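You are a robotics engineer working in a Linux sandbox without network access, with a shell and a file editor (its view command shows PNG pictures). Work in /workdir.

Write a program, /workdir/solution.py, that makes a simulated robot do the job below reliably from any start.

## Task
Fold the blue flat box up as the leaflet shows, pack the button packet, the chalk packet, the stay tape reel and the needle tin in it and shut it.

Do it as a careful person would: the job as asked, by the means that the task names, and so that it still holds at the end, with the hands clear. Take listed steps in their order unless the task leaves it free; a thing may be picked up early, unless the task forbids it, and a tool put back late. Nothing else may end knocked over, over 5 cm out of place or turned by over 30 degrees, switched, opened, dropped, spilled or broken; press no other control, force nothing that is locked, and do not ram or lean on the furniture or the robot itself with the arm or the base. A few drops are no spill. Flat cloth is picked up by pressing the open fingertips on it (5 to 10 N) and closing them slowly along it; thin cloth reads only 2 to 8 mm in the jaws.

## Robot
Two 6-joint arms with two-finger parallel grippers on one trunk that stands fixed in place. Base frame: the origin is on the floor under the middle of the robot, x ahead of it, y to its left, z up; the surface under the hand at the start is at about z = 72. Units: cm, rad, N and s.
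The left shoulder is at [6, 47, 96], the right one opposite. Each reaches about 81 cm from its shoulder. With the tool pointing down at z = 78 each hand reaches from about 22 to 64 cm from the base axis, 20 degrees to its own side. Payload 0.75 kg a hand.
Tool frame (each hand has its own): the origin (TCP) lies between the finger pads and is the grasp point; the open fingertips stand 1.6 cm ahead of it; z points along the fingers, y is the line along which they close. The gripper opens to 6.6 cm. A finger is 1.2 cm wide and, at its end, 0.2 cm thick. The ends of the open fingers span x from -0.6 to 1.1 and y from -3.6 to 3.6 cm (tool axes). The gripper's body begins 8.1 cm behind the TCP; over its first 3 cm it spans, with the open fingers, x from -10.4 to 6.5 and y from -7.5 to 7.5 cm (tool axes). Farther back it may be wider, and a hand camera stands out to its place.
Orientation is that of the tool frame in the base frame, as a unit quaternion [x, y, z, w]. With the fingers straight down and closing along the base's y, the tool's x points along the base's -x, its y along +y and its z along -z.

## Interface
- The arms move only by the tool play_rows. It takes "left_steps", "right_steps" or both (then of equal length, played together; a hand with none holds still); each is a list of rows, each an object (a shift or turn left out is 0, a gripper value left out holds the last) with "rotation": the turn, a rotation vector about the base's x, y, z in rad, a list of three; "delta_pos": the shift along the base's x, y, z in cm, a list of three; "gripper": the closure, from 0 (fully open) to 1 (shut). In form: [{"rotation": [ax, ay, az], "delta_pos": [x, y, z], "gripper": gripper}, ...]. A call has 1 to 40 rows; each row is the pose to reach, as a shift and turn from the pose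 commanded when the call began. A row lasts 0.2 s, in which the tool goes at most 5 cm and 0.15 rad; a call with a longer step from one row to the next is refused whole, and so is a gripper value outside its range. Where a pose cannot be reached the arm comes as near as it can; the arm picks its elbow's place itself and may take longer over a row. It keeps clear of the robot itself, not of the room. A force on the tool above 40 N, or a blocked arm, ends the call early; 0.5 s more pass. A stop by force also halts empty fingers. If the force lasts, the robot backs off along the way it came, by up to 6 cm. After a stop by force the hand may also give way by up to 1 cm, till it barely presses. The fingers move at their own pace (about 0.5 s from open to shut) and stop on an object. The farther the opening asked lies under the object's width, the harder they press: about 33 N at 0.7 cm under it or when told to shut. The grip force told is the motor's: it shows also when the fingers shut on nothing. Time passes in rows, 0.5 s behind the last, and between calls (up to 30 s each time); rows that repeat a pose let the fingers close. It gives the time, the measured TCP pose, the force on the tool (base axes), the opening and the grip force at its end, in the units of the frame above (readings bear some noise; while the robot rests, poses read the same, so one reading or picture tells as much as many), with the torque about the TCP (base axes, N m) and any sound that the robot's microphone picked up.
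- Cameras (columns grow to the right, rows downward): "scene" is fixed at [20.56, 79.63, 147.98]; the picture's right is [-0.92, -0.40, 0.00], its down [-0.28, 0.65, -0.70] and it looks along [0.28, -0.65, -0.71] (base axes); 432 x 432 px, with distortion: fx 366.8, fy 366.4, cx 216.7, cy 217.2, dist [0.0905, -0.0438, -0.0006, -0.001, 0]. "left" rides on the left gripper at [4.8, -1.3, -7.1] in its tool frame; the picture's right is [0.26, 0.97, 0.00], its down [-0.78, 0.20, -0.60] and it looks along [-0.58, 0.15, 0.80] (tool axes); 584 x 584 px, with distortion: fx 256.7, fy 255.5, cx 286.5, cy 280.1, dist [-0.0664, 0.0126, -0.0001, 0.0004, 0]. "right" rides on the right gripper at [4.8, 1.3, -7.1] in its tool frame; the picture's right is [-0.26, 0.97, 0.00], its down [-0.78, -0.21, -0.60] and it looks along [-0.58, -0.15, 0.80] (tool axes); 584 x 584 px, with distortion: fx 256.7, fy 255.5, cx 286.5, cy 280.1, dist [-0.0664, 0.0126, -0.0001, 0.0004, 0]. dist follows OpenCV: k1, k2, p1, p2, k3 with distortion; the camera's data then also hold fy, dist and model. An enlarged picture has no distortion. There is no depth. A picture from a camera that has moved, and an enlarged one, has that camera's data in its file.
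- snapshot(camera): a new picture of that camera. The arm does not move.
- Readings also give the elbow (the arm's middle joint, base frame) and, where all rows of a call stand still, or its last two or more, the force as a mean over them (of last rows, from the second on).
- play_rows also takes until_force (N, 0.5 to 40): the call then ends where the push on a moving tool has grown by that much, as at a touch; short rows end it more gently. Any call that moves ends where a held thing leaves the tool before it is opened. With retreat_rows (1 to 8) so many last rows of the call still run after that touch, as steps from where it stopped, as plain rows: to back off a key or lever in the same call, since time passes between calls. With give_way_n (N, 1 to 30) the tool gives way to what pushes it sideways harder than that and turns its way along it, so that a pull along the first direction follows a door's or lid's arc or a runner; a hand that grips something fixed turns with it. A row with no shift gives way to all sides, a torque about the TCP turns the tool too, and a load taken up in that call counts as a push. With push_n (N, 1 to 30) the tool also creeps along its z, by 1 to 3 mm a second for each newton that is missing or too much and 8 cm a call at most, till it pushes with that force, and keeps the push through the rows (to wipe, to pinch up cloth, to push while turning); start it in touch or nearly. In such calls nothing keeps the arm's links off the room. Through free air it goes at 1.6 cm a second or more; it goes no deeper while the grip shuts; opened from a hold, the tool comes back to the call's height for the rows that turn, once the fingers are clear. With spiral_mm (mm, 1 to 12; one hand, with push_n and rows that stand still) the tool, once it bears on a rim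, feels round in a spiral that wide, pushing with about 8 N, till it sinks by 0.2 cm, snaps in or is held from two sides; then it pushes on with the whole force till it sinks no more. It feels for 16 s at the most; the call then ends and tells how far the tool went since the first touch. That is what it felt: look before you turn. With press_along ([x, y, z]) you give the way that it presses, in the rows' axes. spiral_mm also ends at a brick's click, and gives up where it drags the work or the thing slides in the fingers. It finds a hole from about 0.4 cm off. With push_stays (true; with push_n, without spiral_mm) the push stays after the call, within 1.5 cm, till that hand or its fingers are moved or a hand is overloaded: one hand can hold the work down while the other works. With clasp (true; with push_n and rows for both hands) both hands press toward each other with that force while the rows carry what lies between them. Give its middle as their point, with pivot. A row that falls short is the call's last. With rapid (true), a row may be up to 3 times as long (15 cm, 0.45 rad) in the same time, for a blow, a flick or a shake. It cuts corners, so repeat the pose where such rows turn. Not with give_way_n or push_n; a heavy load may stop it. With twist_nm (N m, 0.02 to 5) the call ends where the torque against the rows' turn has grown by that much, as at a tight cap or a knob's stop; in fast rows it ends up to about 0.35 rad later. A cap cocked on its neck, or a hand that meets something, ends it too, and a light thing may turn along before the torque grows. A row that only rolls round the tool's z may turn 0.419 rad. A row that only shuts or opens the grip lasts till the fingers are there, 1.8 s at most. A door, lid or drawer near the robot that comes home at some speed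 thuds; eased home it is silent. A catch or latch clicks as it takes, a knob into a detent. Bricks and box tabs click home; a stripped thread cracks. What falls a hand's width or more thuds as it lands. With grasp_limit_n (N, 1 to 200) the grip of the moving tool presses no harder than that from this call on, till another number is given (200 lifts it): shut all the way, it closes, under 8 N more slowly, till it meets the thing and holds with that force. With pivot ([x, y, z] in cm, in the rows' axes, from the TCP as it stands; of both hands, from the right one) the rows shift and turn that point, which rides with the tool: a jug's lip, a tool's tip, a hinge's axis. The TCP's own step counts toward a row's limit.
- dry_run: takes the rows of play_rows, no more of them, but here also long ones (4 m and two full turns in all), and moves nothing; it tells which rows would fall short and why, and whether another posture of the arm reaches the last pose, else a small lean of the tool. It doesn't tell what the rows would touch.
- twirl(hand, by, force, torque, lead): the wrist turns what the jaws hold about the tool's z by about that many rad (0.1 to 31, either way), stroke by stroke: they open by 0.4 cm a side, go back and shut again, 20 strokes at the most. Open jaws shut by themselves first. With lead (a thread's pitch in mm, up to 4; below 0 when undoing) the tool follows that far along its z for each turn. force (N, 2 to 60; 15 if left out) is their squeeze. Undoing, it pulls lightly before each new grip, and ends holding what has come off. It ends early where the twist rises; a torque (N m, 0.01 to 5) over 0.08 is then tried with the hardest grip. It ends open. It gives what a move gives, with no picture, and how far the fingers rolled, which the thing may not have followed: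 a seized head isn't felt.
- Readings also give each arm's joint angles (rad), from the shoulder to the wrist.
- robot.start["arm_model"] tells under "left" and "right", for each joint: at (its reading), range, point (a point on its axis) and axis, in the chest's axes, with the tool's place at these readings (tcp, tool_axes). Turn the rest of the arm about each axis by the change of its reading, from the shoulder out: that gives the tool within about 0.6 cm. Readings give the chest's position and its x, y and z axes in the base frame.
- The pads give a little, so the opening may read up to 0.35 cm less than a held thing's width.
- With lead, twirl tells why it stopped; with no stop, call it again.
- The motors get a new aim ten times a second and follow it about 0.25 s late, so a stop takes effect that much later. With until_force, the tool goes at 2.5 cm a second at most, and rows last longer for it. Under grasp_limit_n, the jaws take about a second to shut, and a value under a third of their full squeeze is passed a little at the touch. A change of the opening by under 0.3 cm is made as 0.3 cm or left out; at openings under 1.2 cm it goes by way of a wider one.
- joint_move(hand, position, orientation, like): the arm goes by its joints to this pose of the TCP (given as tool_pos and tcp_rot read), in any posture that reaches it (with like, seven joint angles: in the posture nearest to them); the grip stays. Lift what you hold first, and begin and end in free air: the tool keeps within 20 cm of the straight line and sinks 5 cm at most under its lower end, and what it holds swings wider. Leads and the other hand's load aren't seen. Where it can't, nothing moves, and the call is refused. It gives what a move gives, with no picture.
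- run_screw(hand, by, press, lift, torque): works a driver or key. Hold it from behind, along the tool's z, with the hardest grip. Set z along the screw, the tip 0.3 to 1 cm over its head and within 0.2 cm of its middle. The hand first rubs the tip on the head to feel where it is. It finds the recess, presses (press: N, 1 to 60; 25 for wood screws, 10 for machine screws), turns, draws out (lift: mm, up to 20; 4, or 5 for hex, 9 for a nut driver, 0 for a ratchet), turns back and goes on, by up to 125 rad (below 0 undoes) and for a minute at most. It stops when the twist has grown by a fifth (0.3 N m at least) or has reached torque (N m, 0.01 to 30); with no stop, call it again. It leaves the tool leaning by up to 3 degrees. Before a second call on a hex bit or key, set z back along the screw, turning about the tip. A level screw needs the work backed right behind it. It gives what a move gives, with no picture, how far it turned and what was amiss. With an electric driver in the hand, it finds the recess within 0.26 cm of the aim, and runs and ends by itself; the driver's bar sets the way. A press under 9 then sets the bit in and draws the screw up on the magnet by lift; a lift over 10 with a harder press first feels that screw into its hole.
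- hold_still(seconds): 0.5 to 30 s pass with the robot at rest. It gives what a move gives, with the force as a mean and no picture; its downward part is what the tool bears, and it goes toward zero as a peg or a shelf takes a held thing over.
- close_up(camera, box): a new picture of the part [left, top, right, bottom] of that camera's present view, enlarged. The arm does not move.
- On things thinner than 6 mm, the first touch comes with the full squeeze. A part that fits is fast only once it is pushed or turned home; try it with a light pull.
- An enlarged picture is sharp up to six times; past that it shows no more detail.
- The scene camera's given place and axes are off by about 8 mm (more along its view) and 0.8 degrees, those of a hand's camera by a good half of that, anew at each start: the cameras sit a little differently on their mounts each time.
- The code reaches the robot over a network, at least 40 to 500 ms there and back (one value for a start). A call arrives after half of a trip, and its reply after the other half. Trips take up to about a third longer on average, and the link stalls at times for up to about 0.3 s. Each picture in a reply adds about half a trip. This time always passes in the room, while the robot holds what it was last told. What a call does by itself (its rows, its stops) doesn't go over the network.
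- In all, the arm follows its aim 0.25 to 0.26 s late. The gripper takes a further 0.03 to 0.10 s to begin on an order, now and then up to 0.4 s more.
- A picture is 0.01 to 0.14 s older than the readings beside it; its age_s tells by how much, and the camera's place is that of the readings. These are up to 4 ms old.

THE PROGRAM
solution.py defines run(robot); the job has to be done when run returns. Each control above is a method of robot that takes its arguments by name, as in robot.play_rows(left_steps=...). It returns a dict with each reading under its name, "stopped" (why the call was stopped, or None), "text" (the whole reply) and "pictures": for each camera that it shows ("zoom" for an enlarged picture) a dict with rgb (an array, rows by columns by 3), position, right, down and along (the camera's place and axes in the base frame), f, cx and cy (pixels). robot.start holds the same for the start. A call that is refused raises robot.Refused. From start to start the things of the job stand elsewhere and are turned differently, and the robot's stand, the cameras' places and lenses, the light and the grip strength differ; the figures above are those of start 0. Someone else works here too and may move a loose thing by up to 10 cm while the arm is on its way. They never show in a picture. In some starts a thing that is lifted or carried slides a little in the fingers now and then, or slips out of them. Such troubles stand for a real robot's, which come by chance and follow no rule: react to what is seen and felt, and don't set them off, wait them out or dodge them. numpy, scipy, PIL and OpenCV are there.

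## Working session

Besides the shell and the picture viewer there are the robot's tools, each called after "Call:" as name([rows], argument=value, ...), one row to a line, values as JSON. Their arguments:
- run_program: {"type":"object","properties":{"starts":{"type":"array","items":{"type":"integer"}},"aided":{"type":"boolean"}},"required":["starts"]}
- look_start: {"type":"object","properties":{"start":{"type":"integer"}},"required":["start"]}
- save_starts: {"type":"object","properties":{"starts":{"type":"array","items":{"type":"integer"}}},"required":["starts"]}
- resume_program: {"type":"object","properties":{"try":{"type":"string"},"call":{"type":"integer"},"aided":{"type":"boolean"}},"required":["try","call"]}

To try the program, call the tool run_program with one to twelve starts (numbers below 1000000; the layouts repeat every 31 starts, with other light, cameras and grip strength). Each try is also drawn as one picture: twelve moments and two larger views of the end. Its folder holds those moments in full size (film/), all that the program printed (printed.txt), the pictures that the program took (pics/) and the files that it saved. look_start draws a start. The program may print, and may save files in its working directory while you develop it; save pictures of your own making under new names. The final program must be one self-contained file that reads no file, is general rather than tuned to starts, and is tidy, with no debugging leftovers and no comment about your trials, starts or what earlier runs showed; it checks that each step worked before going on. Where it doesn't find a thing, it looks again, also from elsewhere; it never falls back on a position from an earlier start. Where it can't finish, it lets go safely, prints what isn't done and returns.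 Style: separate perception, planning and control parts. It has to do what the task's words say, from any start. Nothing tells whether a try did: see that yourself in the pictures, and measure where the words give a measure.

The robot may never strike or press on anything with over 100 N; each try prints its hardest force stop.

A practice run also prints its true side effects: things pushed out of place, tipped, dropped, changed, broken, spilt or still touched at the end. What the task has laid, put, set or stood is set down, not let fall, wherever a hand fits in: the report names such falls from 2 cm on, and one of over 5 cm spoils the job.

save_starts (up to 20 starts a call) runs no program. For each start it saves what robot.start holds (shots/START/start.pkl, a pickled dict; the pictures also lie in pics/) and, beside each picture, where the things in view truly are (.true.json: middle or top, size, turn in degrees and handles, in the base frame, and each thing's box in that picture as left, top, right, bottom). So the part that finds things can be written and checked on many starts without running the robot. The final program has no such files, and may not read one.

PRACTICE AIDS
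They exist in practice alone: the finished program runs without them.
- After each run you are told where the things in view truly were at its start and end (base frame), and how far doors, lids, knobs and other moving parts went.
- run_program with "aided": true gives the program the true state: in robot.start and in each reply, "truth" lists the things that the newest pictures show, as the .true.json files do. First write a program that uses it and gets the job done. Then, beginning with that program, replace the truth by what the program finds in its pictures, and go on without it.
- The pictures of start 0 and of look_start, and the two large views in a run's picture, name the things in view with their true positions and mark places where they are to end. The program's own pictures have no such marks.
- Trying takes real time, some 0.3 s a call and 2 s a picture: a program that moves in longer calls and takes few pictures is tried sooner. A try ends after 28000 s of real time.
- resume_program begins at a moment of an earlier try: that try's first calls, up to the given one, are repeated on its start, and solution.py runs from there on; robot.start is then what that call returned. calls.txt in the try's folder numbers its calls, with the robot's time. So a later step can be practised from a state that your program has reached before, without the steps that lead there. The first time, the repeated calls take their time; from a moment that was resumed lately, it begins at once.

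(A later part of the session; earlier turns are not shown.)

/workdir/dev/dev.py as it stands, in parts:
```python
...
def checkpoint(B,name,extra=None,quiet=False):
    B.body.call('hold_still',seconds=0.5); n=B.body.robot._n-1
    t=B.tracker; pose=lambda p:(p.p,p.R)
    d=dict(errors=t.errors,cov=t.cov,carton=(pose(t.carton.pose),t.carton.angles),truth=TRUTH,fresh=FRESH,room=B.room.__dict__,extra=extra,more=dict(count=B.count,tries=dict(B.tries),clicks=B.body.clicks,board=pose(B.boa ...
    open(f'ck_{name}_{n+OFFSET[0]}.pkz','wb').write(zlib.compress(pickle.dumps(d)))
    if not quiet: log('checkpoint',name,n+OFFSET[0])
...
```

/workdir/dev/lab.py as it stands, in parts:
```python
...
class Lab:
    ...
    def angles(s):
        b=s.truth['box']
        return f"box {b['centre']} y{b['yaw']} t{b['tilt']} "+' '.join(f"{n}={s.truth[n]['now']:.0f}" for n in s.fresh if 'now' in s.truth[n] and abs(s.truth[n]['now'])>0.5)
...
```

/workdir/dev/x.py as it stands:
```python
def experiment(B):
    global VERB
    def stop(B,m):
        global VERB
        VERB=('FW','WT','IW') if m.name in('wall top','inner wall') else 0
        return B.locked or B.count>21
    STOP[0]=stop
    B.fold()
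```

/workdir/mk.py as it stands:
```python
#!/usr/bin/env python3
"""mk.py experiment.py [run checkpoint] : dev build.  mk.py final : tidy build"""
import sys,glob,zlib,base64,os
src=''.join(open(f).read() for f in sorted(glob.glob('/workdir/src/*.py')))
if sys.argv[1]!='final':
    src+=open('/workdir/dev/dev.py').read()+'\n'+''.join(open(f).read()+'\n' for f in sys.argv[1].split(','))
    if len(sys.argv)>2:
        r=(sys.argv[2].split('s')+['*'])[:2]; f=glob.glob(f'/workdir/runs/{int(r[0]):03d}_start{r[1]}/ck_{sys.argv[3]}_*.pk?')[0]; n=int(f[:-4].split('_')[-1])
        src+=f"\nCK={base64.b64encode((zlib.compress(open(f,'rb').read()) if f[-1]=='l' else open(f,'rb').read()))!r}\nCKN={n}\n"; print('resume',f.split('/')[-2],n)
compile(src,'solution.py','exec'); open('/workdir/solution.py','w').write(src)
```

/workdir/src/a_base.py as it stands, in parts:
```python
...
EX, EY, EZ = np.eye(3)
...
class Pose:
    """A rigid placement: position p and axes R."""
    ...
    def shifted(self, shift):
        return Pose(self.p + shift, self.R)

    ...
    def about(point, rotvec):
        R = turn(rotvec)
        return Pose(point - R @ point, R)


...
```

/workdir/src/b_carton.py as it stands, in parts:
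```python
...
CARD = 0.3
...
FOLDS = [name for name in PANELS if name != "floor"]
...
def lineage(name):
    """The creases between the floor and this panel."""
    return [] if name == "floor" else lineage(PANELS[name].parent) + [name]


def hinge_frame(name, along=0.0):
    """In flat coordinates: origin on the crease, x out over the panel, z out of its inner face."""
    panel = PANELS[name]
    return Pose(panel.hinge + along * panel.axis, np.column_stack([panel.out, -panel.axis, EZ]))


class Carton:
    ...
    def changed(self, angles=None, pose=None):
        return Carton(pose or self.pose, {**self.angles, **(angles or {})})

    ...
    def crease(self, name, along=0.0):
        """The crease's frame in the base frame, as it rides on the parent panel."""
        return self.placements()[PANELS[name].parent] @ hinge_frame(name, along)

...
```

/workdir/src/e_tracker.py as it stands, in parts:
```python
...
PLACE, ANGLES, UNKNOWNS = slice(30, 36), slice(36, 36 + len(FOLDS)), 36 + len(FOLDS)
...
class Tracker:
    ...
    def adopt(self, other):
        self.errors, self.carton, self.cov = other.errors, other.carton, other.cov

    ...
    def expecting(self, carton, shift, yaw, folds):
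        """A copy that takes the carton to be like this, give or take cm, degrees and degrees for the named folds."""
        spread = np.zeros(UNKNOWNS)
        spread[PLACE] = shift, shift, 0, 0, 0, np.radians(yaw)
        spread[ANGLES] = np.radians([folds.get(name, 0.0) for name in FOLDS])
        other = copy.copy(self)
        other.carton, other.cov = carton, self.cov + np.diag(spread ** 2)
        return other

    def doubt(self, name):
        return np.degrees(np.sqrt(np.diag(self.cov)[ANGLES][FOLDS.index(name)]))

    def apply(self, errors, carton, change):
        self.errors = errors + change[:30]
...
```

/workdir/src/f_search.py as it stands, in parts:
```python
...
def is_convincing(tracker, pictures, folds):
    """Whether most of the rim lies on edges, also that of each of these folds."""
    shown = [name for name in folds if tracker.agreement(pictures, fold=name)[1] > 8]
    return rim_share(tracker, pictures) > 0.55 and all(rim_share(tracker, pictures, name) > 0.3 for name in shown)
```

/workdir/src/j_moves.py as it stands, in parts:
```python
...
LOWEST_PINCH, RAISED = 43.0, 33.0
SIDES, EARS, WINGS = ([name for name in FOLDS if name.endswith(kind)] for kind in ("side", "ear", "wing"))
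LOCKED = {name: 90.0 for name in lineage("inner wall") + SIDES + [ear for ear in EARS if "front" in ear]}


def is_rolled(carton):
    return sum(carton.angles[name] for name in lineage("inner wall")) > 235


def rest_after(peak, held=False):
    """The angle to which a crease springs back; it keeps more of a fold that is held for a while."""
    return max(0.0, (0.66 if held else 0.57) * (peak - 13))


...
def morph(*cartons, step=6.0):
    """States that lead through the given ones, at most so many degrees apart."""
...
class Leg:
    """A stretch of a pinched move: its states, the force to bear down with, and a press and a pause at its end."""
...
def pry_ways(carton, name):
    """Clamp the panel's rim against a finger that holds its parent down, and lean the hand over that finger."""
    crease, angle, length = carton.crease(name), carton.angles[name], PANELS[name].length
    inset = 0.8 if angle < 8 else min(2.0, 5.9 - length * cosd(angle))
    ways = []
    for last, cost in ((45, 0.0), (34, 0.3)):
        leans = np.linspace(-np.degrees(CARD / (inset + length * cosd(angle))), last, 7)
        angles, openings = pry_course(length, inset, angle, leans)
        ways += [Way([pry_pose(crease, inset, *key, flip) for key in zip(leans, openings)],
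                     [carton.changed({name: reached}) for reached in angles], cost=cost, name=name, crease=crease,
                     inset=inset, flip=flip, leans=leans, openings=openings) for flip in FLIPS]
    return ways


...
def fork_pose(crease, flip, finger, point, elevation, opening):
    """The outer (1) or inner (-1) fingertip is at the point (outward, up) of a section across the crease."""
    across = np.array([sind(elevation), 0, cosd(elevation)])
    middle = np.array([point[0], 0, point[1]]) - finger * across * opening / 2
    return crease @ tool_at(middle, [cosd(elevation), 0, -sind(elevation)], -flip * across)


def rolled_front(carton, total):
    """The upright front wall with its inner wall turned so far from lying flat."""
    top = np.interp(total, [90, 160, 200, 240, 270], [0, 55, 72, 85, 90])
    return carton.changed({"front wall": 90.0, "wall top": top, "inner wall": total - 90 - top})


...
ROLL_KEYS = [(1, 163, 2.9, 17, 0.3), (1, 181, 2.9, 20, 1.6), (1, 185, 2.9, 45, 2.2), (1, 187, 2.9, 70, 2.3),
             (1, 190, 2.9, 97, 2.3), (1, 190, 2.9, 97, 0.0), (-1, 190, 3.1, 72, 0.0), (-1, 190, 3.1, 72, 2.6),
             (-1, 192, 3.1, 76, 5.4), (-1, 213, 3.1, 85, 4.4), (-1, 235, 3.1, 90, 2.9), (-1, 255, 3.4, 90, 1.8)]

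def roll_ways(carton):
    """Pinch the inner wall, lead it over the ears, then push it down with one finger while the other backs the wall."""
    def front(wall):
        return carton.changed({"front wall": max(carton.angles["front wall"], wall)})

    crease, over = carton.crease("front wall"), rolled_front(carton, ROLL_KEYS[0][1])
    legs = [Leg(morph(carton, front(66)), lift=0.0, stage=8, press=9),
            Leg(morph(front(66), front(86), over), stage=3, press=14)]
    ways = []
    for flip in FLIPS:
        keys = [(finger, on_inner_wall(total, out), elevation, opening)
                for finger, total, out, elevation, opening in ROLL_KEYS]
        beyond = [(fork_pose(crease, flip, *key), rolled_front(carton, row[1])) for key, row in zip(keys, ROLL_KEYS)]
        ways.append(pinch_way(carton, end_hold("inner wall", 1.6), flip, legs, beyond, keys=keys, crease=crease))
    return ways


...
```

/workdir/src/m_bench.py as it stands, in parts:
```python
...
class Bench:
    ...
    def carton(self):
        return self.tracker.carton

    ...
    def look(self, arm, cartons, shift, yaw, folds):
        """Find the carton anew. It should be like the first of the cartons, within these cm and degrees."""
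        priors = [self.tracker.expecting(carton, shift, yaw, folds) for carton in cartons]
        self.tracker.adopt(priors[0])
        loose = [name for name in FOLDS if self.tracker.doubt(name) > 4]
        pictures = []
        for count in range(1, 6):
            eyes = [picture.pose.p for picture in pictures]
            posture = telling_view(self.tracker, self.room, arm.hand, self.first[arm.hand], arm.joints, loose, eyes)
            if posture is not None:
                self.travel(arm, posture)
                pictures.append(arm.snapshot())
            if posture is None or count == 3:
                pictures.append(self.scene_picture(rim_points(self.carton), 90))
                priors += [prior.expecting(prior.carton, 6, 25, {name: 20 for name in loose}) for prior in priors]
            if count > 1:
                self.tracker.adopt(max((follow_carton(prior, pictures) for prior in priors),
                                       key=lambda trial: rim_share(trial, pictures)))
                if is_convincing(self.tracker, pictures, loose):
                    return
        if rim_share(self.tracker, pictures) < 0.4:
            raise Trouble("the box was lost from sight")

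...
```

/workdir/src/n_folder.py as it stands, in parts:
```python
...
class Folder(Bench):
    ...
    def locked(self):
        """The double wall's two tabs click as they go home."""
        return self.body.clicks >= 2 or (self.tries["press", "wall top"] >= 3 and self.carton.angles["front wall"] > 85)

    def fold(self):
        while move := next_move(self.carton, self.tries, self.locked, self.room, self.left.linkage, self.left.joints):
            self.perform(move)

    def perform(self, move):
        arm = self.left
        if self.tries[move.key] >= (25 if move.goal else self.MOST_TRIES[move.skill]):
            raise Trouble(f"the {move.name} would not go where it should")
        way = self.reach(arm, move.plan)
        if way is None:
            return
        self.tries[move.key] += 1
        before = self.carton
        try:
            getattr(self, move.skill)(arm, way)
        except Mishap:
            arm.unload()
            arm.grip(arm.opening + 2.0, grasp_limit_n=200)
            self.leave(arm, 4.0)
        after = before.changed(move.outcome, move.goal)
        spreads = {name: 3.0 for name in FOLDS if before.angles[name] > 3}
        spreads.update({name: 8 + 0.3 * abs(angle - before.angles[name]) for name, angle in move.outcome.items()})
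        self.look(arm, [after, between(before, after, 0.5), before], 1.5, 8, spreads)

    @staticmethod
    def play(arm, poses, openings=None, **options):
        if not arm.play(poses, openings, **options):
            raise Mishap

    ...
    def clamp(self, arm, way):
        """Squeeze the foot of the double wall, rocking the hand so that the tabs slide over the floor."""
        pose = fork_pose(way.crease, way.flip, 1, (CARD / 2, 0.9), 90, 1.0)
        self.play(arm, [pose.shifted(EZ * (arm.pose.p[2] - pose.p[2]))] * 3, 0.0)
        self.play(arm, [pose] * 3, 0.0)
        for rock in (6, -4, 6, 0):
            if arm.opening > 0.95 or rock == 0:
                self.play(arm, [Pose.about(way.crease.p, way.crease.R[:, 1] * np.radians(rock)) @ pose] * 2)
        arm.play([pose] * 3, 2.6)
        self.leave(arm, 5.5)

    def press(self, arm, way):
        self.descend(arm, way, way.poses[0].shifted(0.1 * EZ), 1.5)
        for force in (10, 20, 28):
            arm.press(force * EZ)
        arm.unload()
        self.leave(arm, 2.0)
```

```bash
cd /workdir && ./sheet.py v_ | cut -c1-170
```

```text
  #350 l glide/desce tip [ -0.1  -14.23   8.81] el 53 F [-1. -2.  2.] M [ 0.  -0.1 -0. ] w 2.0 | FW=51 WT=1 IW=1
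  #351 l glide/settl tip [  0.26 -13.71   8.36] el 52 F [4. 1. 1.] M [-0.1  0.   0.1] w 2.0 | FW=51 WT=1 IW=1
  #352 l glide/settl tip [  0.06 -13.89   8.35] el 52 F [3. 2. 1.] M [-0.   0.1  0.1] w 2.0 | FW=51 WT=1 IW=1
  #353 l glide/take tip [ -0.52 -10.87   3.96] el 53 F [-1. -2.  2.] M [ 0.1 -0.1 -0. ] w 2.0 | FW=51 WT=1 IW=1
  #354 l play/take tip [  0.   -10.34   3.78] el 52 F [-3. -4.  0.] M [ 0.1  0.1 -0.1] w 0.22 | FW=47 WT=3 IW=2
  #355 l play/lead tip [ 0.09 -9.95  4.19] el 79 F [-4. -0.  2.] M [ 0.3  0.  -0. ] w 0.22 | FW=52 WT=15 IW=10
  #356 l play/lead tip [  0.16 -10.02   4.04] el 74 F [ 3. -1.  5.] M [0.2 0.2 0. ] w 0.22 | FW=49 WT=44 IW=12
  #357 l play/lead tip [ 0.17 -9.79  3.79] el 47 F [ 2. -2.  5.] M [ 0.2  0.2 -0. ] w 0.22 | FW=45 WT=76 IW=11
  #358 l play/lead tip [ 0.05 -9.53  3.72] el 28 F [ 3. -2.  5.] M [0.1 0.  0. ] w 0.22 | FW=46 WT=96 IW=10
  #360 l play/lead tip [-0.04 -9.91  2.88] el 81 F [-3.  0. -1.] M [-0.  -0.1  0. ] w 0.22 | FW=30 WT=66 IW=3
  #361 l pinch/perfo tip [-0.05 -9.93  2.87] el 81 F [-2.  0. -2.] M [-0.  -0.1 -0. ] w 2.22 | FW=40 WT=57 IW=1
  #362 l glide/leave tip [ 0.32 -9.15  8.91] el 80 F [ 1. -1. -3.] M [-0.   0.1 -0. ] w 2.22 | FW=41 WT=57 IW=1
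  #363 l glide/leave tip [-0.03 -8.94 11.83] el 81 F [ 0. -1. -3.] M [0.  0.1 0. ] w 6.55 | FW=41 WT=57 IW=1
   unsure 2 0.46 {'WT': (22, 4, 10)}
m14 #347 pinch WT e(1, 0.85) v4:0.57 (32.4,42.5,-166)[0.3,-0.4,-1] FW42 WT56 LS85 LFE88 LBE93 RS83 RFE88 RBE89
  #374 l glide/desce tip [-0.19 -9.84  9.42] el 81 F [-0.  0.  1.] M [-0.  -0.1 -0. ] w 1.96 | FW=41 WT=57 IW=1
  #375 l glide/settl tip [ 0.04 -9.93  8.97] el 81 F [-0.  1.  2.] M [-0.1 -0.   0. ] w 1.96 | FW=41 WT=57 IW=1
  #376 l glide/take tip [ -0.03 -10.33   6.79] el 81 F [-2.  1.  2.] M [ 0.  -0.1 -0. ] w 1.96 | FW=41 WT=57 IW=1
  #377 l play/take tip [ -0.01 -10.34   6.72] el 81 F [-2. -0.  2.] M [ 0.  -0.1 -0.1] w 0.18 | FW=40 WT=58 IW=1
  #378 l play/lead tip [ 0.43 -7.93  7.23] el 57 F [ 3. -3.  2.] M [ 0.1  0.1 -0. ] w 0.18 | FW=58 WT=63 IW=2
  #379 l press/lead tip [ 0.44 -8.01  7.07] el 57 F [ 3. -2.  4.] M [-0.1  0.1  0. ] w 0.18 | FW=55 WT=66 IW=2
  #380 l press/lead tip [ 0.42 -8.01  6.82] el 57 F [ 3. -3.  5.] M [-0.2  0.1  0.1] w 0.18 | FW=52 WT=70 IW=2
  #381 l press/lead tip [ 0.33 -8.03  6.54] el 57 F [ 3. -2.  5.] M [-0.2  0.1  0.1] w 0.18 | FW=47 WT=75 IW=2
  #382 l press/lead tip [ 0.3  -8.03  6.43] el 57 F [ 2. -3.  6.] M [-0.2  0.1  0. ] w 0.18 | FW=44 WT=77 IW=2
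  #383 l press/lead tip [ 0.29 -8.03  6.1 ] el 57 F [ 3. -3.  5.] M [-0.2  0.1  0.1] w 0.18 | FW=39 WT=82 IW=3
  #384 l press/lead tip [ 0.25 -8.    5.88] el 57 F [ 1. -2.  5.] M [-0.2  0.   0.1] w 0.18 | FW=36 WT=85 IW=3
  #385 l play/lead tip [ 0.04 -4.95  6.63] el 37 F [ 3. -2.  2.] M [ 0.1  0.1 -0. ] w 0.18 | FW=67 WT=73 IW=3
  #386 l play/lead tip [-0.1  -3.96  5.94] el 17 F [ 1. -2.  2.] M [ 0.2  0.  -0. ] w 0.18 | FW=74 WT=82 IW=6
  #387 l press/lead tip [-0.12 -3.97  5.76] el 17 F [ 2. -3.  4.] M [ 0.  0. -0.] w 0.18 | FW=75 WT=82 IW=6
  #388 l press/lead tip [-0.13 -4.    5.68] el 17 F [ 3. -2.  7.] M [-0. -0.  0.] w 0.18 | FW=75 WT=83 IW=6
  #389 l press/lead tip [-0.13 -3.98  5.56] el 17 F [-1. -1. 11.] M [-0.5  0.1 -0.2] w 0.18 | FW=74 WT=85 IW=6
  #390 l press/lead tip [-0.13 -4.02  5.39] el 17 F [-1.  0. 13.] M [-0.6  0.1 -0.3] w 0.22 | FW=73 WT=89 IW=4
  #391 l play/roll tip [ 0.04 -3.67  4.12] el 20 F [-3.  1. 11.] M [-0.3 -0.1  0.1] w 1.44 | FW=73 WT=95 IW=11
  #392 l play/roll tip [ 0.07 -3.11  3.92] el 44 F [-3.  1. 11.] M [-0.4 -0.  -0. ] w 2.33 | FW=73 WT=95 IW=12
  #393 l play/roll tip [ 0.06 -2.82  4.35] el 70 F [-0.  0. 14.] M [-0.4 -0.2 -0. ] w 2.29 | FW=73 WT=94 IW=14
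  #394 l play/roll tip [-0.01 -2.66  4.87] el 82 F [ 3. -4. 16.] M [-0.3 -0.3 -0.1] w 2.22 | FW=74 WT=90 IW=19
  #395 l play/roll tip [-0.21 -3.    4.65] el 82 F [ 1.  3. 15.] M [ 0.1 -0.2  0. ] w 0.0 | FW=74 WT=90 IW=20
  #396 l play/roll tip [-0.1  -3.91  4.62] el 72 F [ 1.  3. 17.] M [ 0.  -0.1  0. ] w 0.0 | FW=74 WT=88 IW=23
  #397 l play/roll tip [ 0.   -4.79  4.74] el 71 F [-3.  3.  9.] M [0. 0. 0.] w 2.63 | FW=78 WT=82 IW=33
  #398 l play/roll tip [ 0.2  -6.29  4.94] el 76 F [-3.  5.  4.] M [ 0.1 -0.   0. ] w 5.37 | FW=78 WT=83 IW=32
  #399 l play/roll tip [-0.04 -6.41  3.72] el 85 F [ 0.  2. 10.] M [ 0.1 -0.2 -0. ] w 4.37 | FW=82 WT=67 IW=62
  #400 l play/roll tip [ 0.05 -6.37  2.2 ] el 89 F [-2.  1.  3.] M [ 0. -0.  0.] w 2.92 | FW=88 WT=92 IW=52
  #401 l play/roll tip [-0.03 -6.51  1.74] el 90 F [ 1.  1. 17.] M [ 0.1 -0.2  0.1] w 2.04 | FW=89 WT=97 IW=62
  #402 l play/clamp tip [-0.03 -6.64  1.76] el 90 F [ 2.  6. 15.] M [0.3 0.1 0.2] w 1.92 | FW=89 WT=94 IW=66
   ! 403 play_rows stopped in row 3 (left hand): the force on the tool passed its limit at 53 N (the readings are from after the stop); the commanded pose is now the meas
  #403 l play/clamp tip [-0.02 -6.62  1.78] el 90 F [ 2. -1.  4.] M [0.5 0.1 0. ] w 1.92 | FW=89 WT=93 IW=67
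  #404 l unloa/perfo tip [-0.02 -6.63  1.79] el 90 F [0. 1. 1.] M [0.5 0.1 0.1] w 1.92 | FW=89 WT=92 IW=68
  #405 l grip/perfo tip [ 0.04 -6.65  1.78] el 90 F [-0.  1.  1.] M [0.  0.  0.1] w 3.92 | FW=88 WT=89 IW=56
  #406 l glide/leave tip [ 0.39 -6.76  5.39] el 89 F [-1.  1. -3.] M [0. 0. 0.] w 3.92 | FW=85 WT=79 IW=49
  #407 l glide/leave tip [ 0.12 -6.68 12.21] el 90 F [-1. -0. -2.] M [ 0.   0.1 -0. ] w 6.59 | FW=52 WT=58 IW=37
m15 #371 roll IW e(1, 0.71) MISHAP:play/clamp v2:0.65 (31.7,43.1,-166)[0.3,-0.3,-1] FW52 WT66/58 IW27/37 LS85 LFE90 LBE92 RS86 RFE90 RBE89
TROUBLE there is no room to work on the inner wall
end #65 clock 799.8 real 141

/workdir/runs/053_start13 2
```

```bash
cd /workdir && cat > tmp/sub.py <<'E'
def sub(f,a,b,n=1):
    f='/workdir/src/'+f if '/' not in f else f
    s=open(f).read(); assert s.count(a)>=1,(f,a); open(f,'w').write(s.replace(a,b) if n==0 else s.replace(a,b,n))
def between(f,a,b,new):
    f='/workdir/src/'+f if '/' not in f else f
    s=open(f).read(); i=s.index(a); j=s.index(b,i) if b else len(s); open(f,'w').write(s[:i]+new+s[j:])
E
python3 - <<'E'
exec(open('/workdir/tmp/sub.py').read())
sub('j_moves.py','(-1, 235, 3.1, 90, 2.9), (-1, 255, 3.4, 90, 1.8)]','(-1, 232, 3.5, 90, 3.4), (-1, 245, 4.2, 90, 2.7)]')
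between('j_moves.py','    def front(wall):','    ways = []','''    crease, over = carton.crease("front wall"), rolled_front(carton, ROLL_KEYS[0][1])
    legs = [Leg(morph(carton, over), lift=0.0, stage=5, press=11)]
''')
between('n_folder.py','        pose = fork_pose(way.crease, way.flip, 1, (CARD / 2, 0.9), 90, 1.0)','        arm.play([pose] * 3, 2.6)','''        pose = fork_pose(way.crease, way.flip, 1, (CARD / 2, 0.9), 90, 1.2)
        for rock in (0, 9, -4, 11, -4, 0):
            if arm.opening > 0.95 or rock == 0:
                self.play(arm, [Pose.about(way.crease.p, way.crease.R[:, 1] * np.radians(rock)) @ pose] * 3, 0.0)
''')
E
./mk.py dev/x.py 51s13 m14
```

```text
resume 051_start13 346
```

Call:
resume_program(try="051_start13", call=346, aided=true)

```text
start 13: the program ran to its end; ended at 896 s after 90 calls; force stops 0; side effects: none; picture: runs/054_start13/film.png
truly, at the start (base frame, cm): blue flat box middle [32.7, 22.6, 72.1], turned -115.0 degrees; button packet middle [42.3, -9.8, 73.6], turned 154.0 degrees; blue flat box inside top [32.9, 22.6, 72.3], turned -115.0 degrees; chalk packet middle [30.8, -13.8, 73.6], turned 154.0 degrees; stay tape reel middle [34.6, -6.1, 73.6], turned 154.0 degrees; needle tin middle [38.5, -17.6, 73.6], turned 154.0 degrees; blue flat box back wall middle [41.6, 18.5, 72.1], turned to -0.0 degrees (shut 90.0, open 0.0); blue flat box right side middle [27.8, 12.2, 72.1], turned to 0.0 degrees (shut 90.0, open 0.0); blue flat box right back ear middle [36.6, 8.1, 72.1], turned to 0.0 degrees (shut 90.0, open 0.0); blue flat box left side middle [37.6, 33.0, 72.1], turned to 0.0 degrees (shut 90.0, open 0.0); blue flat box left back ear middle [46.4, 28.9, 72.1], turned to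 0.0 degrees (shut 90.0, open 0.0); blue flat box lid middle [49.9, 14.5, 72.1], turned to 0.0 degrees (shut 90.0, open 0.0); blue flat box front wall middle [23.9, 26.8, 72.1], turned to -0.0 degrees (shut 90.0, open 0.0); trimmings board middle [36.6, -11.8, 72.4], turned 154.0 degrees; blue flat box wall top middle [21.4, 27.9, 72.1], turned to -0.0 degrees (shut 90.0, open 0.0); blue flat box right lid wing middle [45.8, 4.9, 72.1], turned to 0.0 degrees (shut 90.0, open 0.0)
truly, at the end (base frame, cm): blue flat box middle [32.3, 42.2, 72.2], turned -167.0 degrees; button packet middle [42.3, -9.8, 73.6], turned 154.0 degrees; blue flat box inside top [32.4, 42.0, 72.3], turned -167.0 degrees; chalk packet middle [30.8, -13.8, 73.6], turned 154.0 degrees; stay tape reel middle [34.6, -6.1, 73.6], turned 154.0 degrees; needle tin middle [38.5, -17.6, 73.6], turned 154.0 degrees; blue flat box right front ear middle [24.6, 47.6, 74.5], turned to 89.6 degrees (shut 90.0, open 0.0); blue flat box wall top middle [30.7, 49.1, 76.9], turned to 90.5 degrees (shut 90.0, open 0.0); blue flat box right side middle [23.4, 40.1, 74.5], turned to 89.2 degrees (shut 90.0, open 0.0); blue flat box front wall middle [30.6, 49.4, 74.5], turned to 89.4 degrees (shut 90.0, open 0.0); blue flat box inner wall middle [30.8, 48.7, 74.5], turned to 88.6 degrees (shut 90.0, open 0.0); blue flat box right back ear middle [27.6, 33.7, 74.5], turned to 87.4 degrees (shut 90.0, open 0.0); blue flat box left side middle [41.3, 44.3, 74.5], turned to 89.2 degrees (shut 90.0, open 0.0); blue flat box back wall middle [34.6, 32.6, 72.2], turned to -0.0 degrees (shut 90.0, open 0.0); blue flat box left back ear middle [40.3, 36.8, 74.5], turned to 90.7 degrees (shut 90.0, open 0.0); blue flat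 box right lid wing middle [26.6, 21.0, 72.2], turned to 0.2 degrees (shut 90.0, open 0.0)
truly, parts that move: blue flat box back wall turns from 90 (shut) to 0 (open) degrees: -0 at the start, -1.7 to 0.1 on the way, -0 at the end; blue flat box right side turns from 90 (shut) to 0 (open) degrees: 0 at the start, 0 to 90.3 on the way, 89.2 at the end; blue flat box right back ear turns from 90 (shut) to 0 (open) degrees: 0 at the start, 0 to 87.4 on the way, 87.4 at the end; blue flat box left side turns from 90 (shut) to 0 (open) degrees: 0 at the start, 0 to 90.2 on the way, 89.2 at the end; blue flat box left back ear turns from 90 (shut) to 0 (open) degrees: 0 at the start, 0 to 90.7 on the way, 90.7 at the end; blue flat box lid turns from 90 (shut) to 0 (open) degrees: 0 at the start, 0 to 0 on the way, 0 at the end; blue flat box front wall turns from 90 (shut) to 0 (open) degrees: -0 at the start, -0 to 89.8 on the way, 89.4 at the end; blue flat box wall top turns from 90 (shut) to 0 (open) degrees: -0 at the start, -0 to 97.8 on the way, 90.5 at the end
```

```bash
cd /workdir && ./sheet.py v_ | cut -c1-170 | tail -n +15
```

```text
m14 #347 pinch WT e(1, 0.85) v4:0.57 (32.4,42.5,-166)[0.3,-0.4,-1] FW42 WT56 LS85 LFE88 LBE92 RS82 RFE88 RBE89
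  #374 l glide/desce tip [-0.17 -9.81  9.46] el 81 F [-1. -1.  3.] M [-0.  -0.1 -0. ] w 1.96 | FW=41 WT=57 IW=1
  #375 l glide/settl tip [  0.03 -10.07   8.95] el 81 F [-1.  1.  2.] M [ 0.  -0.   0.1] w 1.96 | FW=41 WT=57 IW=1
  #376 l glide/settl tip [  0.24 -10.14   8.92] el 81 F [0. 0. 0.] M [0.  0.1 0. ] w 1.96 | FW=41 WT=57 IW=1
  #377 l glide/take tip [ -0.22 -10.2    6.91] el 81 F [-1.  0.  2.] M [ 0.  -0.1 -0. ] w 1.96 | FW=41 WT=57 IW=1
  #378 l play/take tip [ -0.16 -10.35   6.84] el 81 F [-1.  1.  3.] M [-0. -0. -0.] w 0.18 | FW=40 WT=57 IW=1
  #379 l play/lead tip [ 0.45 -7.54  6.91] el 49 F [ 2. -2.  3.] M [0.1 0.1 0. ] w 0.18 | FW=56 WT=72 IW=3
  #380 l play/lead tip [-0.1  -4.22  5.86] el 17 F [ 2. -3.  2.] M [ 0.2  0.  -0. ] w 0.18 | FW=79 WT=78 IW=6
  #381 l press/lead tip [-0.11 -4.2   5.77] el 16 F [ 3. -4.  6.] M [ 0.  0. -0.] w 0.18 | FW=79 WT=79 IW=6
  #382 l press/lead tip [-0.11 -4.23  5.69] el 16 F [ 3. -2.  7.] M [-0.1  0.   0.1] w 0.18 | FW=78 WT=81 IW=6
  #383 l press/lead tip [-0.12 -4.19  5.61] el 16 F [-1. -3. 10.] M [-0.2  0.1 -0.2] w 0.18 | FW=78 WT=82 IW=6
  #384 l play/roll tip [ 0.27 -3.76  4.2 ] el 20 F [ 1. -3.  9.] M [ 0.3  0.  -0.2] w 1.66 | FW=77 WT=93 IW=7
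  #385 l play/roll tip [ 0.2  -3.05  3.85] el 45 F [-1.  0.  6.] M [-0.3 -0.   0.1] w 2.15 | FW=78 WT=94 IW=11
  #386 l play/roll tip [ 0.09 -2.74  4.26] el 70 F [0. 1. 6.] M [-0.2 -0.1  0.1] w 2.11 | FW=78 WT=94 IW=11
  #387 l play/roll tip [-0.15 -2.4   4.81] el 82 F [-2. -0.  5.] M [-0.1 -0.2 -0. ] w 2.41 | FW=79 WT=93 IW=12
  #388 l play/roll tip [-0.13 -3.57  4.68] el 83 F [-2.  2.  2.] M [ 0.  -0.1  0. ] w 0.0 | FW=80 WT=96 IW=8
  #389 l play/roll tip [ 0.22 -4.08  4.61] el 72 F [ 3. -1.  6.] M [ 0.1  0.  -0. ] w 0.0 | FW=80 WT=94 IW=11
  #390 l play/roll tip [-0.1  -4.45  4.86] el 72 F [-2.  3.  4.] M [ 0.1 -0.1  0. ] w 2.63 | FW=81 WT=91 IW=17
  #391 l play/roll tip [-0.12 -6.29  5.11] el 76 F [-3.  3.  1.] M [ 0.1 -0.   0.1] w 5.44 | FW=81 WT=92 IW=15
  #392 l play/roll tip [-0.18 -6.34  3.83] el 85 F [-0.  2. 10.] M [ 0.1 -0.2 -0. ] w 4.4 | FW=82 WT=81 IW=40
  #393 l play/roll tip [-0.16 -6.24  2.01] el 90 F [-1.  2.  4.] M [ 0.1 -0.1  0. ] w 3.22 | FW=88 WT=97 IW=44
  #394 l play/roll tip [ 0.11 -6.3   1.02] el 89 F [-0. -0.  6.] M [ 0. -0.  0.] w 2.66 | FW=89 WT=98 IW=58
  #395 l play/clamp tip [ 0.09 -6.57  1.  ] el 90 F [ 3.  2. 16.] M [0.3 0.1 0.2] w 1.74 | FW=89 WT=80 IW=87
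  #396 l play/clamp tip [ 0.01 -7.06  0.94] el 81 F [ 0.  2. 11.] M [-0.  0.  0.] w 0.81 | FW=90 WT=75 IW=105
  #397 l play/clamp tip [ 0.   -7.08  0.89] el 90 F [ 2.  3. 14.] M [ 0.  -0.2  0.1] w 0.81 | FW=90 WT=76 IW=104
  #398 l clamp/roll tip [ 0.49 -7.36  0.62] el 89 F [ 2. -2.  1.] M [ 0.   0.1 -0. ] w 2.63 | FW=90 WT=78 IW=101
  #399 l glide/leave tip [ 0.83 -7.37  5.58] el 88 F [ 1. -1. -4.] M [-0.  0.  0.] w 2.63 | FW=90 WT=78 IW=101
  #400 l glide/leave tip [ 0.31 -7.16 12.17] el 89 F [ 1.  0. -4.] M [-0.  0.  0.] w 6.59 | FW=90 WT=78 IW=101
m15 #371 roll IW e(1, 0.71) v2:0.61 (32.2,42.5,-166)[0.3,-0.4,-1] FW88 WT127/78 IW51/101 LS90 LFE78/90 LBE92 RS90 RFE79/90 RBE88
  #408 l glide/desce tip [-0.2  -6.82  5.94] el 89 F [-1.  1.  2.] M [ 0.  -0.1  0. ] w 1.52 | FW=90 WT=78 IW=101
  #409 l glide/settl tip [ 0.12 -7.01  5.61] el 90 F [-1. -0.  3.] M [ 0.  -0.  -0.1] w 1.52 | FW=90 WT=78 IW=101
  #410 l glide/settl tip [ 0.12 -6.88  5.54] el 90 F [1. 0. 2.] M [-0.  -0.1  0. ] w 1.52 | FW=90 WT=78 IW=101
  #411 l press/press tip [ 0.09 -6.89  5.26] el 90 F [ 0. -0.  1.] M [ 0. -0. -0.] w 1.52 | FW=90 WT=78 IW=101
  #412 l press/press tip [ 0.08 -6.88  5.03] el 90 F [ 1. -1.  1.] M [ 0. -0. -0.] w 1.52 | FW=90 WT=78 IW=101
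   ! 413 play_rows  ['heard: click, click']
  #413 l press/press tip [ 0.05 -6.87  4.94] el 90 F [ 4. -1. 11.] M [-0.1 -0.  -0. ] w 1.48 | FW=90 WT=81 IW=98
  #414 l press/press tip [ 0.06 -6.89  4.94] el 90 F [-2.  1.  9.] M [-0.1  0.  -0. ] w 1.48 | FW=90 WT=81 IW=98
  #415 l press/press tip [ 0.05 -6.88  4.94] el 90 F [ 1. -1. 11.] M [-0.1 -0.  -0. ] w 1.48 | FW=90 WT=81 IW=98
  #416 l press/press tip [ 0.05 -6.88  4.93] el 90 F [-1. -1. 14.] M [-0.1  0.1  0. ] w 1.48 | FW=90 WT=82 IW=97
  #417 l press/press tip [ 0.03 -6.89  4.88] el 90 F [-0.  2. 19.] M [ 0.  -0.1  0.1] w 1.48 | FW=89 WT=85 IW=94
  #418 l press/press tip [ 0.04 -6.85  4.83] el 90 F [-3. -1. 22.] M [-0.1 -0.  -0. ] w 1.48 | FW=90 WT=90 IW=90
  #419 l press/press tip [ 0.03 -6.86  4.81] el 90 F [ 4.  0. 27.] M [-0.1  0.  -0. ] w 1.48 | FW=90 WT=90 IW=89
  #420 l press/press tip [ 0.04 -6.87  4.81] el 90 F [-2. -1. 30.] M [-0.2  0.1 -0.1] w 1.48 | FW=90 WT=90 IW=89
  #421 l press/press tip [ 0.03 -6.88  4.81] el 90 F [ 2.  1. 25.] M [-0.1  0.1  0.1] w 1.48 | FW=89 WT=90 IW=89
  #422 l press/press tip [ 0.05 -6.88  4.81] el 90 F [-0. -0. 28.] M [-0.2  0.2 -0.1] w 1.48 | FW=89 WT=90 IW=89
  #423 l unloa/press tip [ 0.08 -6.85  4.85] el 90 F [-1. -0.  2.] M [-0.   0.2 -0. ] w 1.52 | FW=89 WT=90 IW=89
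  #424 l glide/leave tip [ 0.71 -6.98  6.43] el 88 F [ 0.  0. -3.] M [-0.   0.1  0. ] w 1.52 | FW=89 WT=90 IW=89
  #425 l glide/leave tip [ 0.19 -6.85  8.56] el 89 F [ 0. -1. -4.] M [ 0.   0.1 -0. ] w 6.59 | FW=89 WT=90 IW=89
   unsure 2 0.61 {'FW': (88, 187, 200), 'WT': (128, 106, 116), 'IW': (48, 27, 36), 'LS': (91, 62, 111), 'LFE': (79, 5, 26), 'RS': (90, 96, 143), 'RFE': (79, 10, 18)}
   unsure 4 0.57 {'FW': (88, 230, 346), 'WT': (104, 117, 192), 'IW': (-23, 36, 109), 'LS': (90, 87, 170), 'LFE': (84, 5, 39), 'RS': (90, 136, 228), 'RFE': (85, 7, 31)}
   unsure 5 0.53 {'FW': (88, 268, 443), 'WT': (102, 127, 235), 'IW': (-19, 44, 150), 'LS': (90, 111, 221), 'LFE': (84, 12, 56), 'RS': (90, 153, 273), 'RFE': (84, 15, 48)}
   unsure 6 0.53 {'FW': (87, 281, 442), 'WT': (130, 144, 239), 'IW': (49, 27, 38), 'LS': (91, 159, 296), 'LFE': (84, 15, 78), 'RS': (89, 247, 427), 'RFE': (83, 19, 85)}
m16 #405 press WT e(1, 1.0) v6:0.53 (32.1,42.5,-166)[0.2,-0.3,-1] FW87 WT130/90 IW49/89 LS91 LFE84/90 LBE92 RS89 RFE83/90 RBE89
halt
end #90 clock 895.4 real 296

/workdir/runs/054_start13 10
```

```bash
cd /workdir && python3 - <<'E'
exec(open('/workdir/tmp/sub.py').read())
between('j_moves.py','SIDES, EARS, WINGS = ','def rest_after','''SPRUNG = {"front wall": 52.0, "wall top": 58.0, "inner wall": 35.0, "left side": 85.0, "right side": 85.0}


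''')
sub('b_carton.py','''def hinge_frame(''','''SIDES, EARS, WINGS = ([name for name in FOLDS if name.endswith(kind)] for kind in ("side", "ear", "wing"))
LOCKED = {name: 90.0 for name in lineage("inner wall") + SIDES + [ear for ear in EARS if "front" in ear]}


def is_rolled(carton):
    """The front wall stays upright only when its inner wall is rolled down over the ears."""
    return carton.angles["front wall"] > 79


def hinge_frame(''')
sub('e_tracker.py','''        other.carton, other.cov = carton, self.cov + np.diag(spread ** 2)
''','''        other.carton, other.cov = carton, self.cov + np.diag(spread ** 2)
        if is_rolled(carton):
            fixed = [ANGLES.start + FOLDS.index(name) for name in LOCKED]
            other.carton = carton.changed(LOCKED)
            other.cov[fixed] = other.cov[:, fixed] = 0.0
            other.cov[fixed, fixed] = np.radians(0.3) ** 2
''')
sub('n_folder.py','''        self.look(arm, [after, between(before, after, 0.5), before], 1.5, 8, spreads)
''','''        if move.outcome is LOCKED:
            spreads.update({name: 12.0 for name in lineage("inner wall")})
        halfway = before.changed(SPRUNG) if move.outcome is LOCKED else between(before, after, 0.5)
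        self.look(arm, [after, halfway, before], 1.5, 8, spreads)
''')
sub('m_bench.py','''                if is_convincing(self.tracker, pictures, loose):
''','''                self.tracker.adopt(self.tracker.expecting(self.carton, 0, 0, {}))
                if is_convincing(self.tracker, pictures, loose):
''')
sub('n_folder.py','''        for force in (10, 20, 28):
            arm.press(force * EZ)
''','''        self.play(arm, [way.poses[0].shifted(-0.6 * EZ)] * 2)
        for force in (12, 24):
            arm.press(force * EZ, 4.0)
''')
sub('n_folder.py',''' >= 3 and self.carton.angles["front wall"] > 85)''',''' >= 3 and is_rolled(self.carton))''')
E
cat > dev/x.py <<'E'
def experiment(B):
    def stop(B,m):
        global VERB
        VERB=('BW','LID') if m.name in('back wall',) else 0
    STOP[0]=stop
    B.fold()
    checkpoint(B,'folded')
E
./mk.py dev/x.py 51s13 m14
```

```text
resume 051_start13 346
```

Call:
resume_program(try="051_start13", call=346, aided=true)

```text
start 13: the program ran to its end; ended at 886 s after 91 calls; force stops 0; side effects: none; picture: runs/055_start13/film.png
truly, at the start (base frame, cm): blue flat box middle [32.7, 22.6, 72.1], turned -115.0 degrees; button packet middle [42.3, -9.8, 73.6], turned 154.0 degrees; blue flat box inside top [32.9, 22.6, 72.3], turned -115.0 degrees; chalk packet middle [30.8, -13.8, 73.6], turned 154.0 degrees; stay tape reel middle [34.6, -6.1, 73.6], turned 154.0 degrees; needle tin middle [38.5, -17.6, 73.6], turned 154.0 degrees; blue flat box back wall middle [41.6, 18.5, 72.1], turned to -0.0 degrees (shut 90.0, open 0.0); blue flat box right side middle [27.8, 12.2, 72.1], turned to 0.0 degrees (shut 90.0, open 0.0); blue flat box right back ear middle [36.6, 8.1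, 72.1], turned to 0.0 degrees (shut 90.0, open 0.0); blue flat box left side middle [37.6, 33.0, 72.1], turned to 0.0 degrees (shut 90.0, open 0.0); blue flat box left back ear middle [46.4, 28.9, 72.1], turned to 0.0 degrees (shut 90.0, open 0.0); blue flat box lid middle [49.9, 14.5, 72.1], turned to 0.0 degrees (shut 90.0, open 0.0); blue flat box front wall middle [23.9, 26.8, 72.1], turned to -0.0 degrees (shut 90.0, open 0.0); trimmings board middle [36.6, -11.8, 72.4], turned 154.0 degrees; blue flat box wall top middle [21.4, 27.9, 72.1], turned to -0.0 degrees (shut 90.0, open 0.0); blue flat box right lid wing middle [45.8, 4.9, 72.1], turned to 0.0 degrees (shut 90.0, open 0.0)
truly, at the end (base frame, cm): blue flat box middle [32.2, 42.1, 72.2], turned -167.0 degrees; button packet middle [42.3, -9.8, 73.6], turned 154.0 degrees; blue flat box inside top [32.2, 41.9, 72.3], turned -167.0 degrees; chalk packet middle [30.8, -13.8, 73.6], turned 154.0 degrees; stay tape reel middle [34.6, -6.1, 73.6], turned 154.0 degrees; needle tin middle [38.5, -17.6, 73.6], turned 154.0 degrees; blue flat box right side middle [23.2, 40.0, 74.5], turned to 89.2 degrees (shut 90.0, open 0.0); blue flat box wall top middle [30.7, 49.0, 76.9], turned to 90.2 degrees (shut 90.0, open 0.0); blue flat box right front ear middle [24.5, 47.6, 74.5], turned to 89.6 degrees (shut 90.0, open 0.0); blue flat box right back ear middle [27.4, 33.6, 74.5], turned to 87.4 degrees (shut 90.0, open 0.0); blue flat box inner wall middle [30.7, 48.6, 74.5], turned to 88.9 degrees (shut 90.0, open 0.0); blue flat box front wall middle [30.6, 49.3, 74.5], turned to 89.4 degrees (shut 90.0, open 0.0); blue flat box back wall middle [34.3, 32.5, 72.2], turned to -0.0 degrees (shut 90.0, open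 0.0); blue flat box left back ear middle [40.1, 36.6, 74.5], turned to 90.7 degrees (shut 90.0, open 0.0); blue flat box left side middle [41.2, 44.1, 74.5], turned to 89.2 degrees (shut 90.0, open 0.0); blue flat box right lid wing middle [26.2, 20.9, 72.2], turned to 0.2 degrees (shut 90.0, open 0.0)
truly, parts that move: blue flat box back wall turns from 90 (shut) to 0 (open) degrees: -0 at the start, -1.3 to 0.2 on the way, -0 at the end; blue flat box right side turns from 90 (shut) to 0 (open) degrees: 0 at the start, 0 to 90.2 on the way, 89.2 at the end; blue flat box right back ear turns from 90 (shut) to 0 (open) degrees: 0 at the start, 0 to 87.4 on the way, 87.4 at the end; blue flat box left side turns from 90 (shut) to 0 (open) degrees: 0 at the start, 0 to 90.1 on the way, 89.2 at the end; blue flat box left back ear turns from 90 (shut) to 0 (open) degrees: 0 at the start, 0 to 90.7 on the way, 90.7 at the end; blue flat box lid turns from 90 (shut) to 0 (open) degrees: 0 at the start, 0 to 0 on the way, 0 at the end; blue flat box front wall turns from 90 (shut) to 0 (open) degrees: -0 at the start, -0 to 90.5 on the way, 89.4 at the end; blue flat box wall top turns from 90 (shut) to 0 (open) degrees: -0 at the start, -0 to 97.4 on the way, 90.2 at the end
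```

```bash
cd /workdir && ./sheet.py v_ | cut -c1-190
```

```text
   unsure 2 0.44 {'WT': (20, 7, 21)}
m14 #347 pinch WT e(1, 0.85) v4:0.58 (32.4,42.6,-167)[0.3,-0.4,-0] FW42 WT56 LS85 LFE88 LBE92 RS83 RFE88 RBE89
   ! 395 play_rows stopped in row 5 (left hand): the held thing left the tool; the commanded pose is now the measured one []
   unsure 2 0.51 {}
   unsure 4 0.47 {}
   unsure 5 0.45 {}
   unsure 6 0.46 {}
m15 #371 roll IW e(1, 0.71) v6:0.46 (32.0,42.3,-167)[0.3,-0.3,-0] FW90 WT90/78 IW90/101 LS90? LFE90? LBE92 RS90 RFE90 RBE89
   ! 420 play_rows  ['heard: click, click']
   unsure 2 0.38 {}
   unsure 4 0.52 {}
   unsure 5 0.48 {}
m16 #415 press WT e(1, 1.0) v5:0.48 (31.9,42.3,-167)[0.3,-0.2,-0] FW90 WT90 IW90 LS90 LFE90 LBE92 RS90 RFE90 RBE89
TROUBLE joint_move was refused: it found no way there; nothing moved
end #91 clock 877.9 real 227

/workdir/runs/055_start13 16
```

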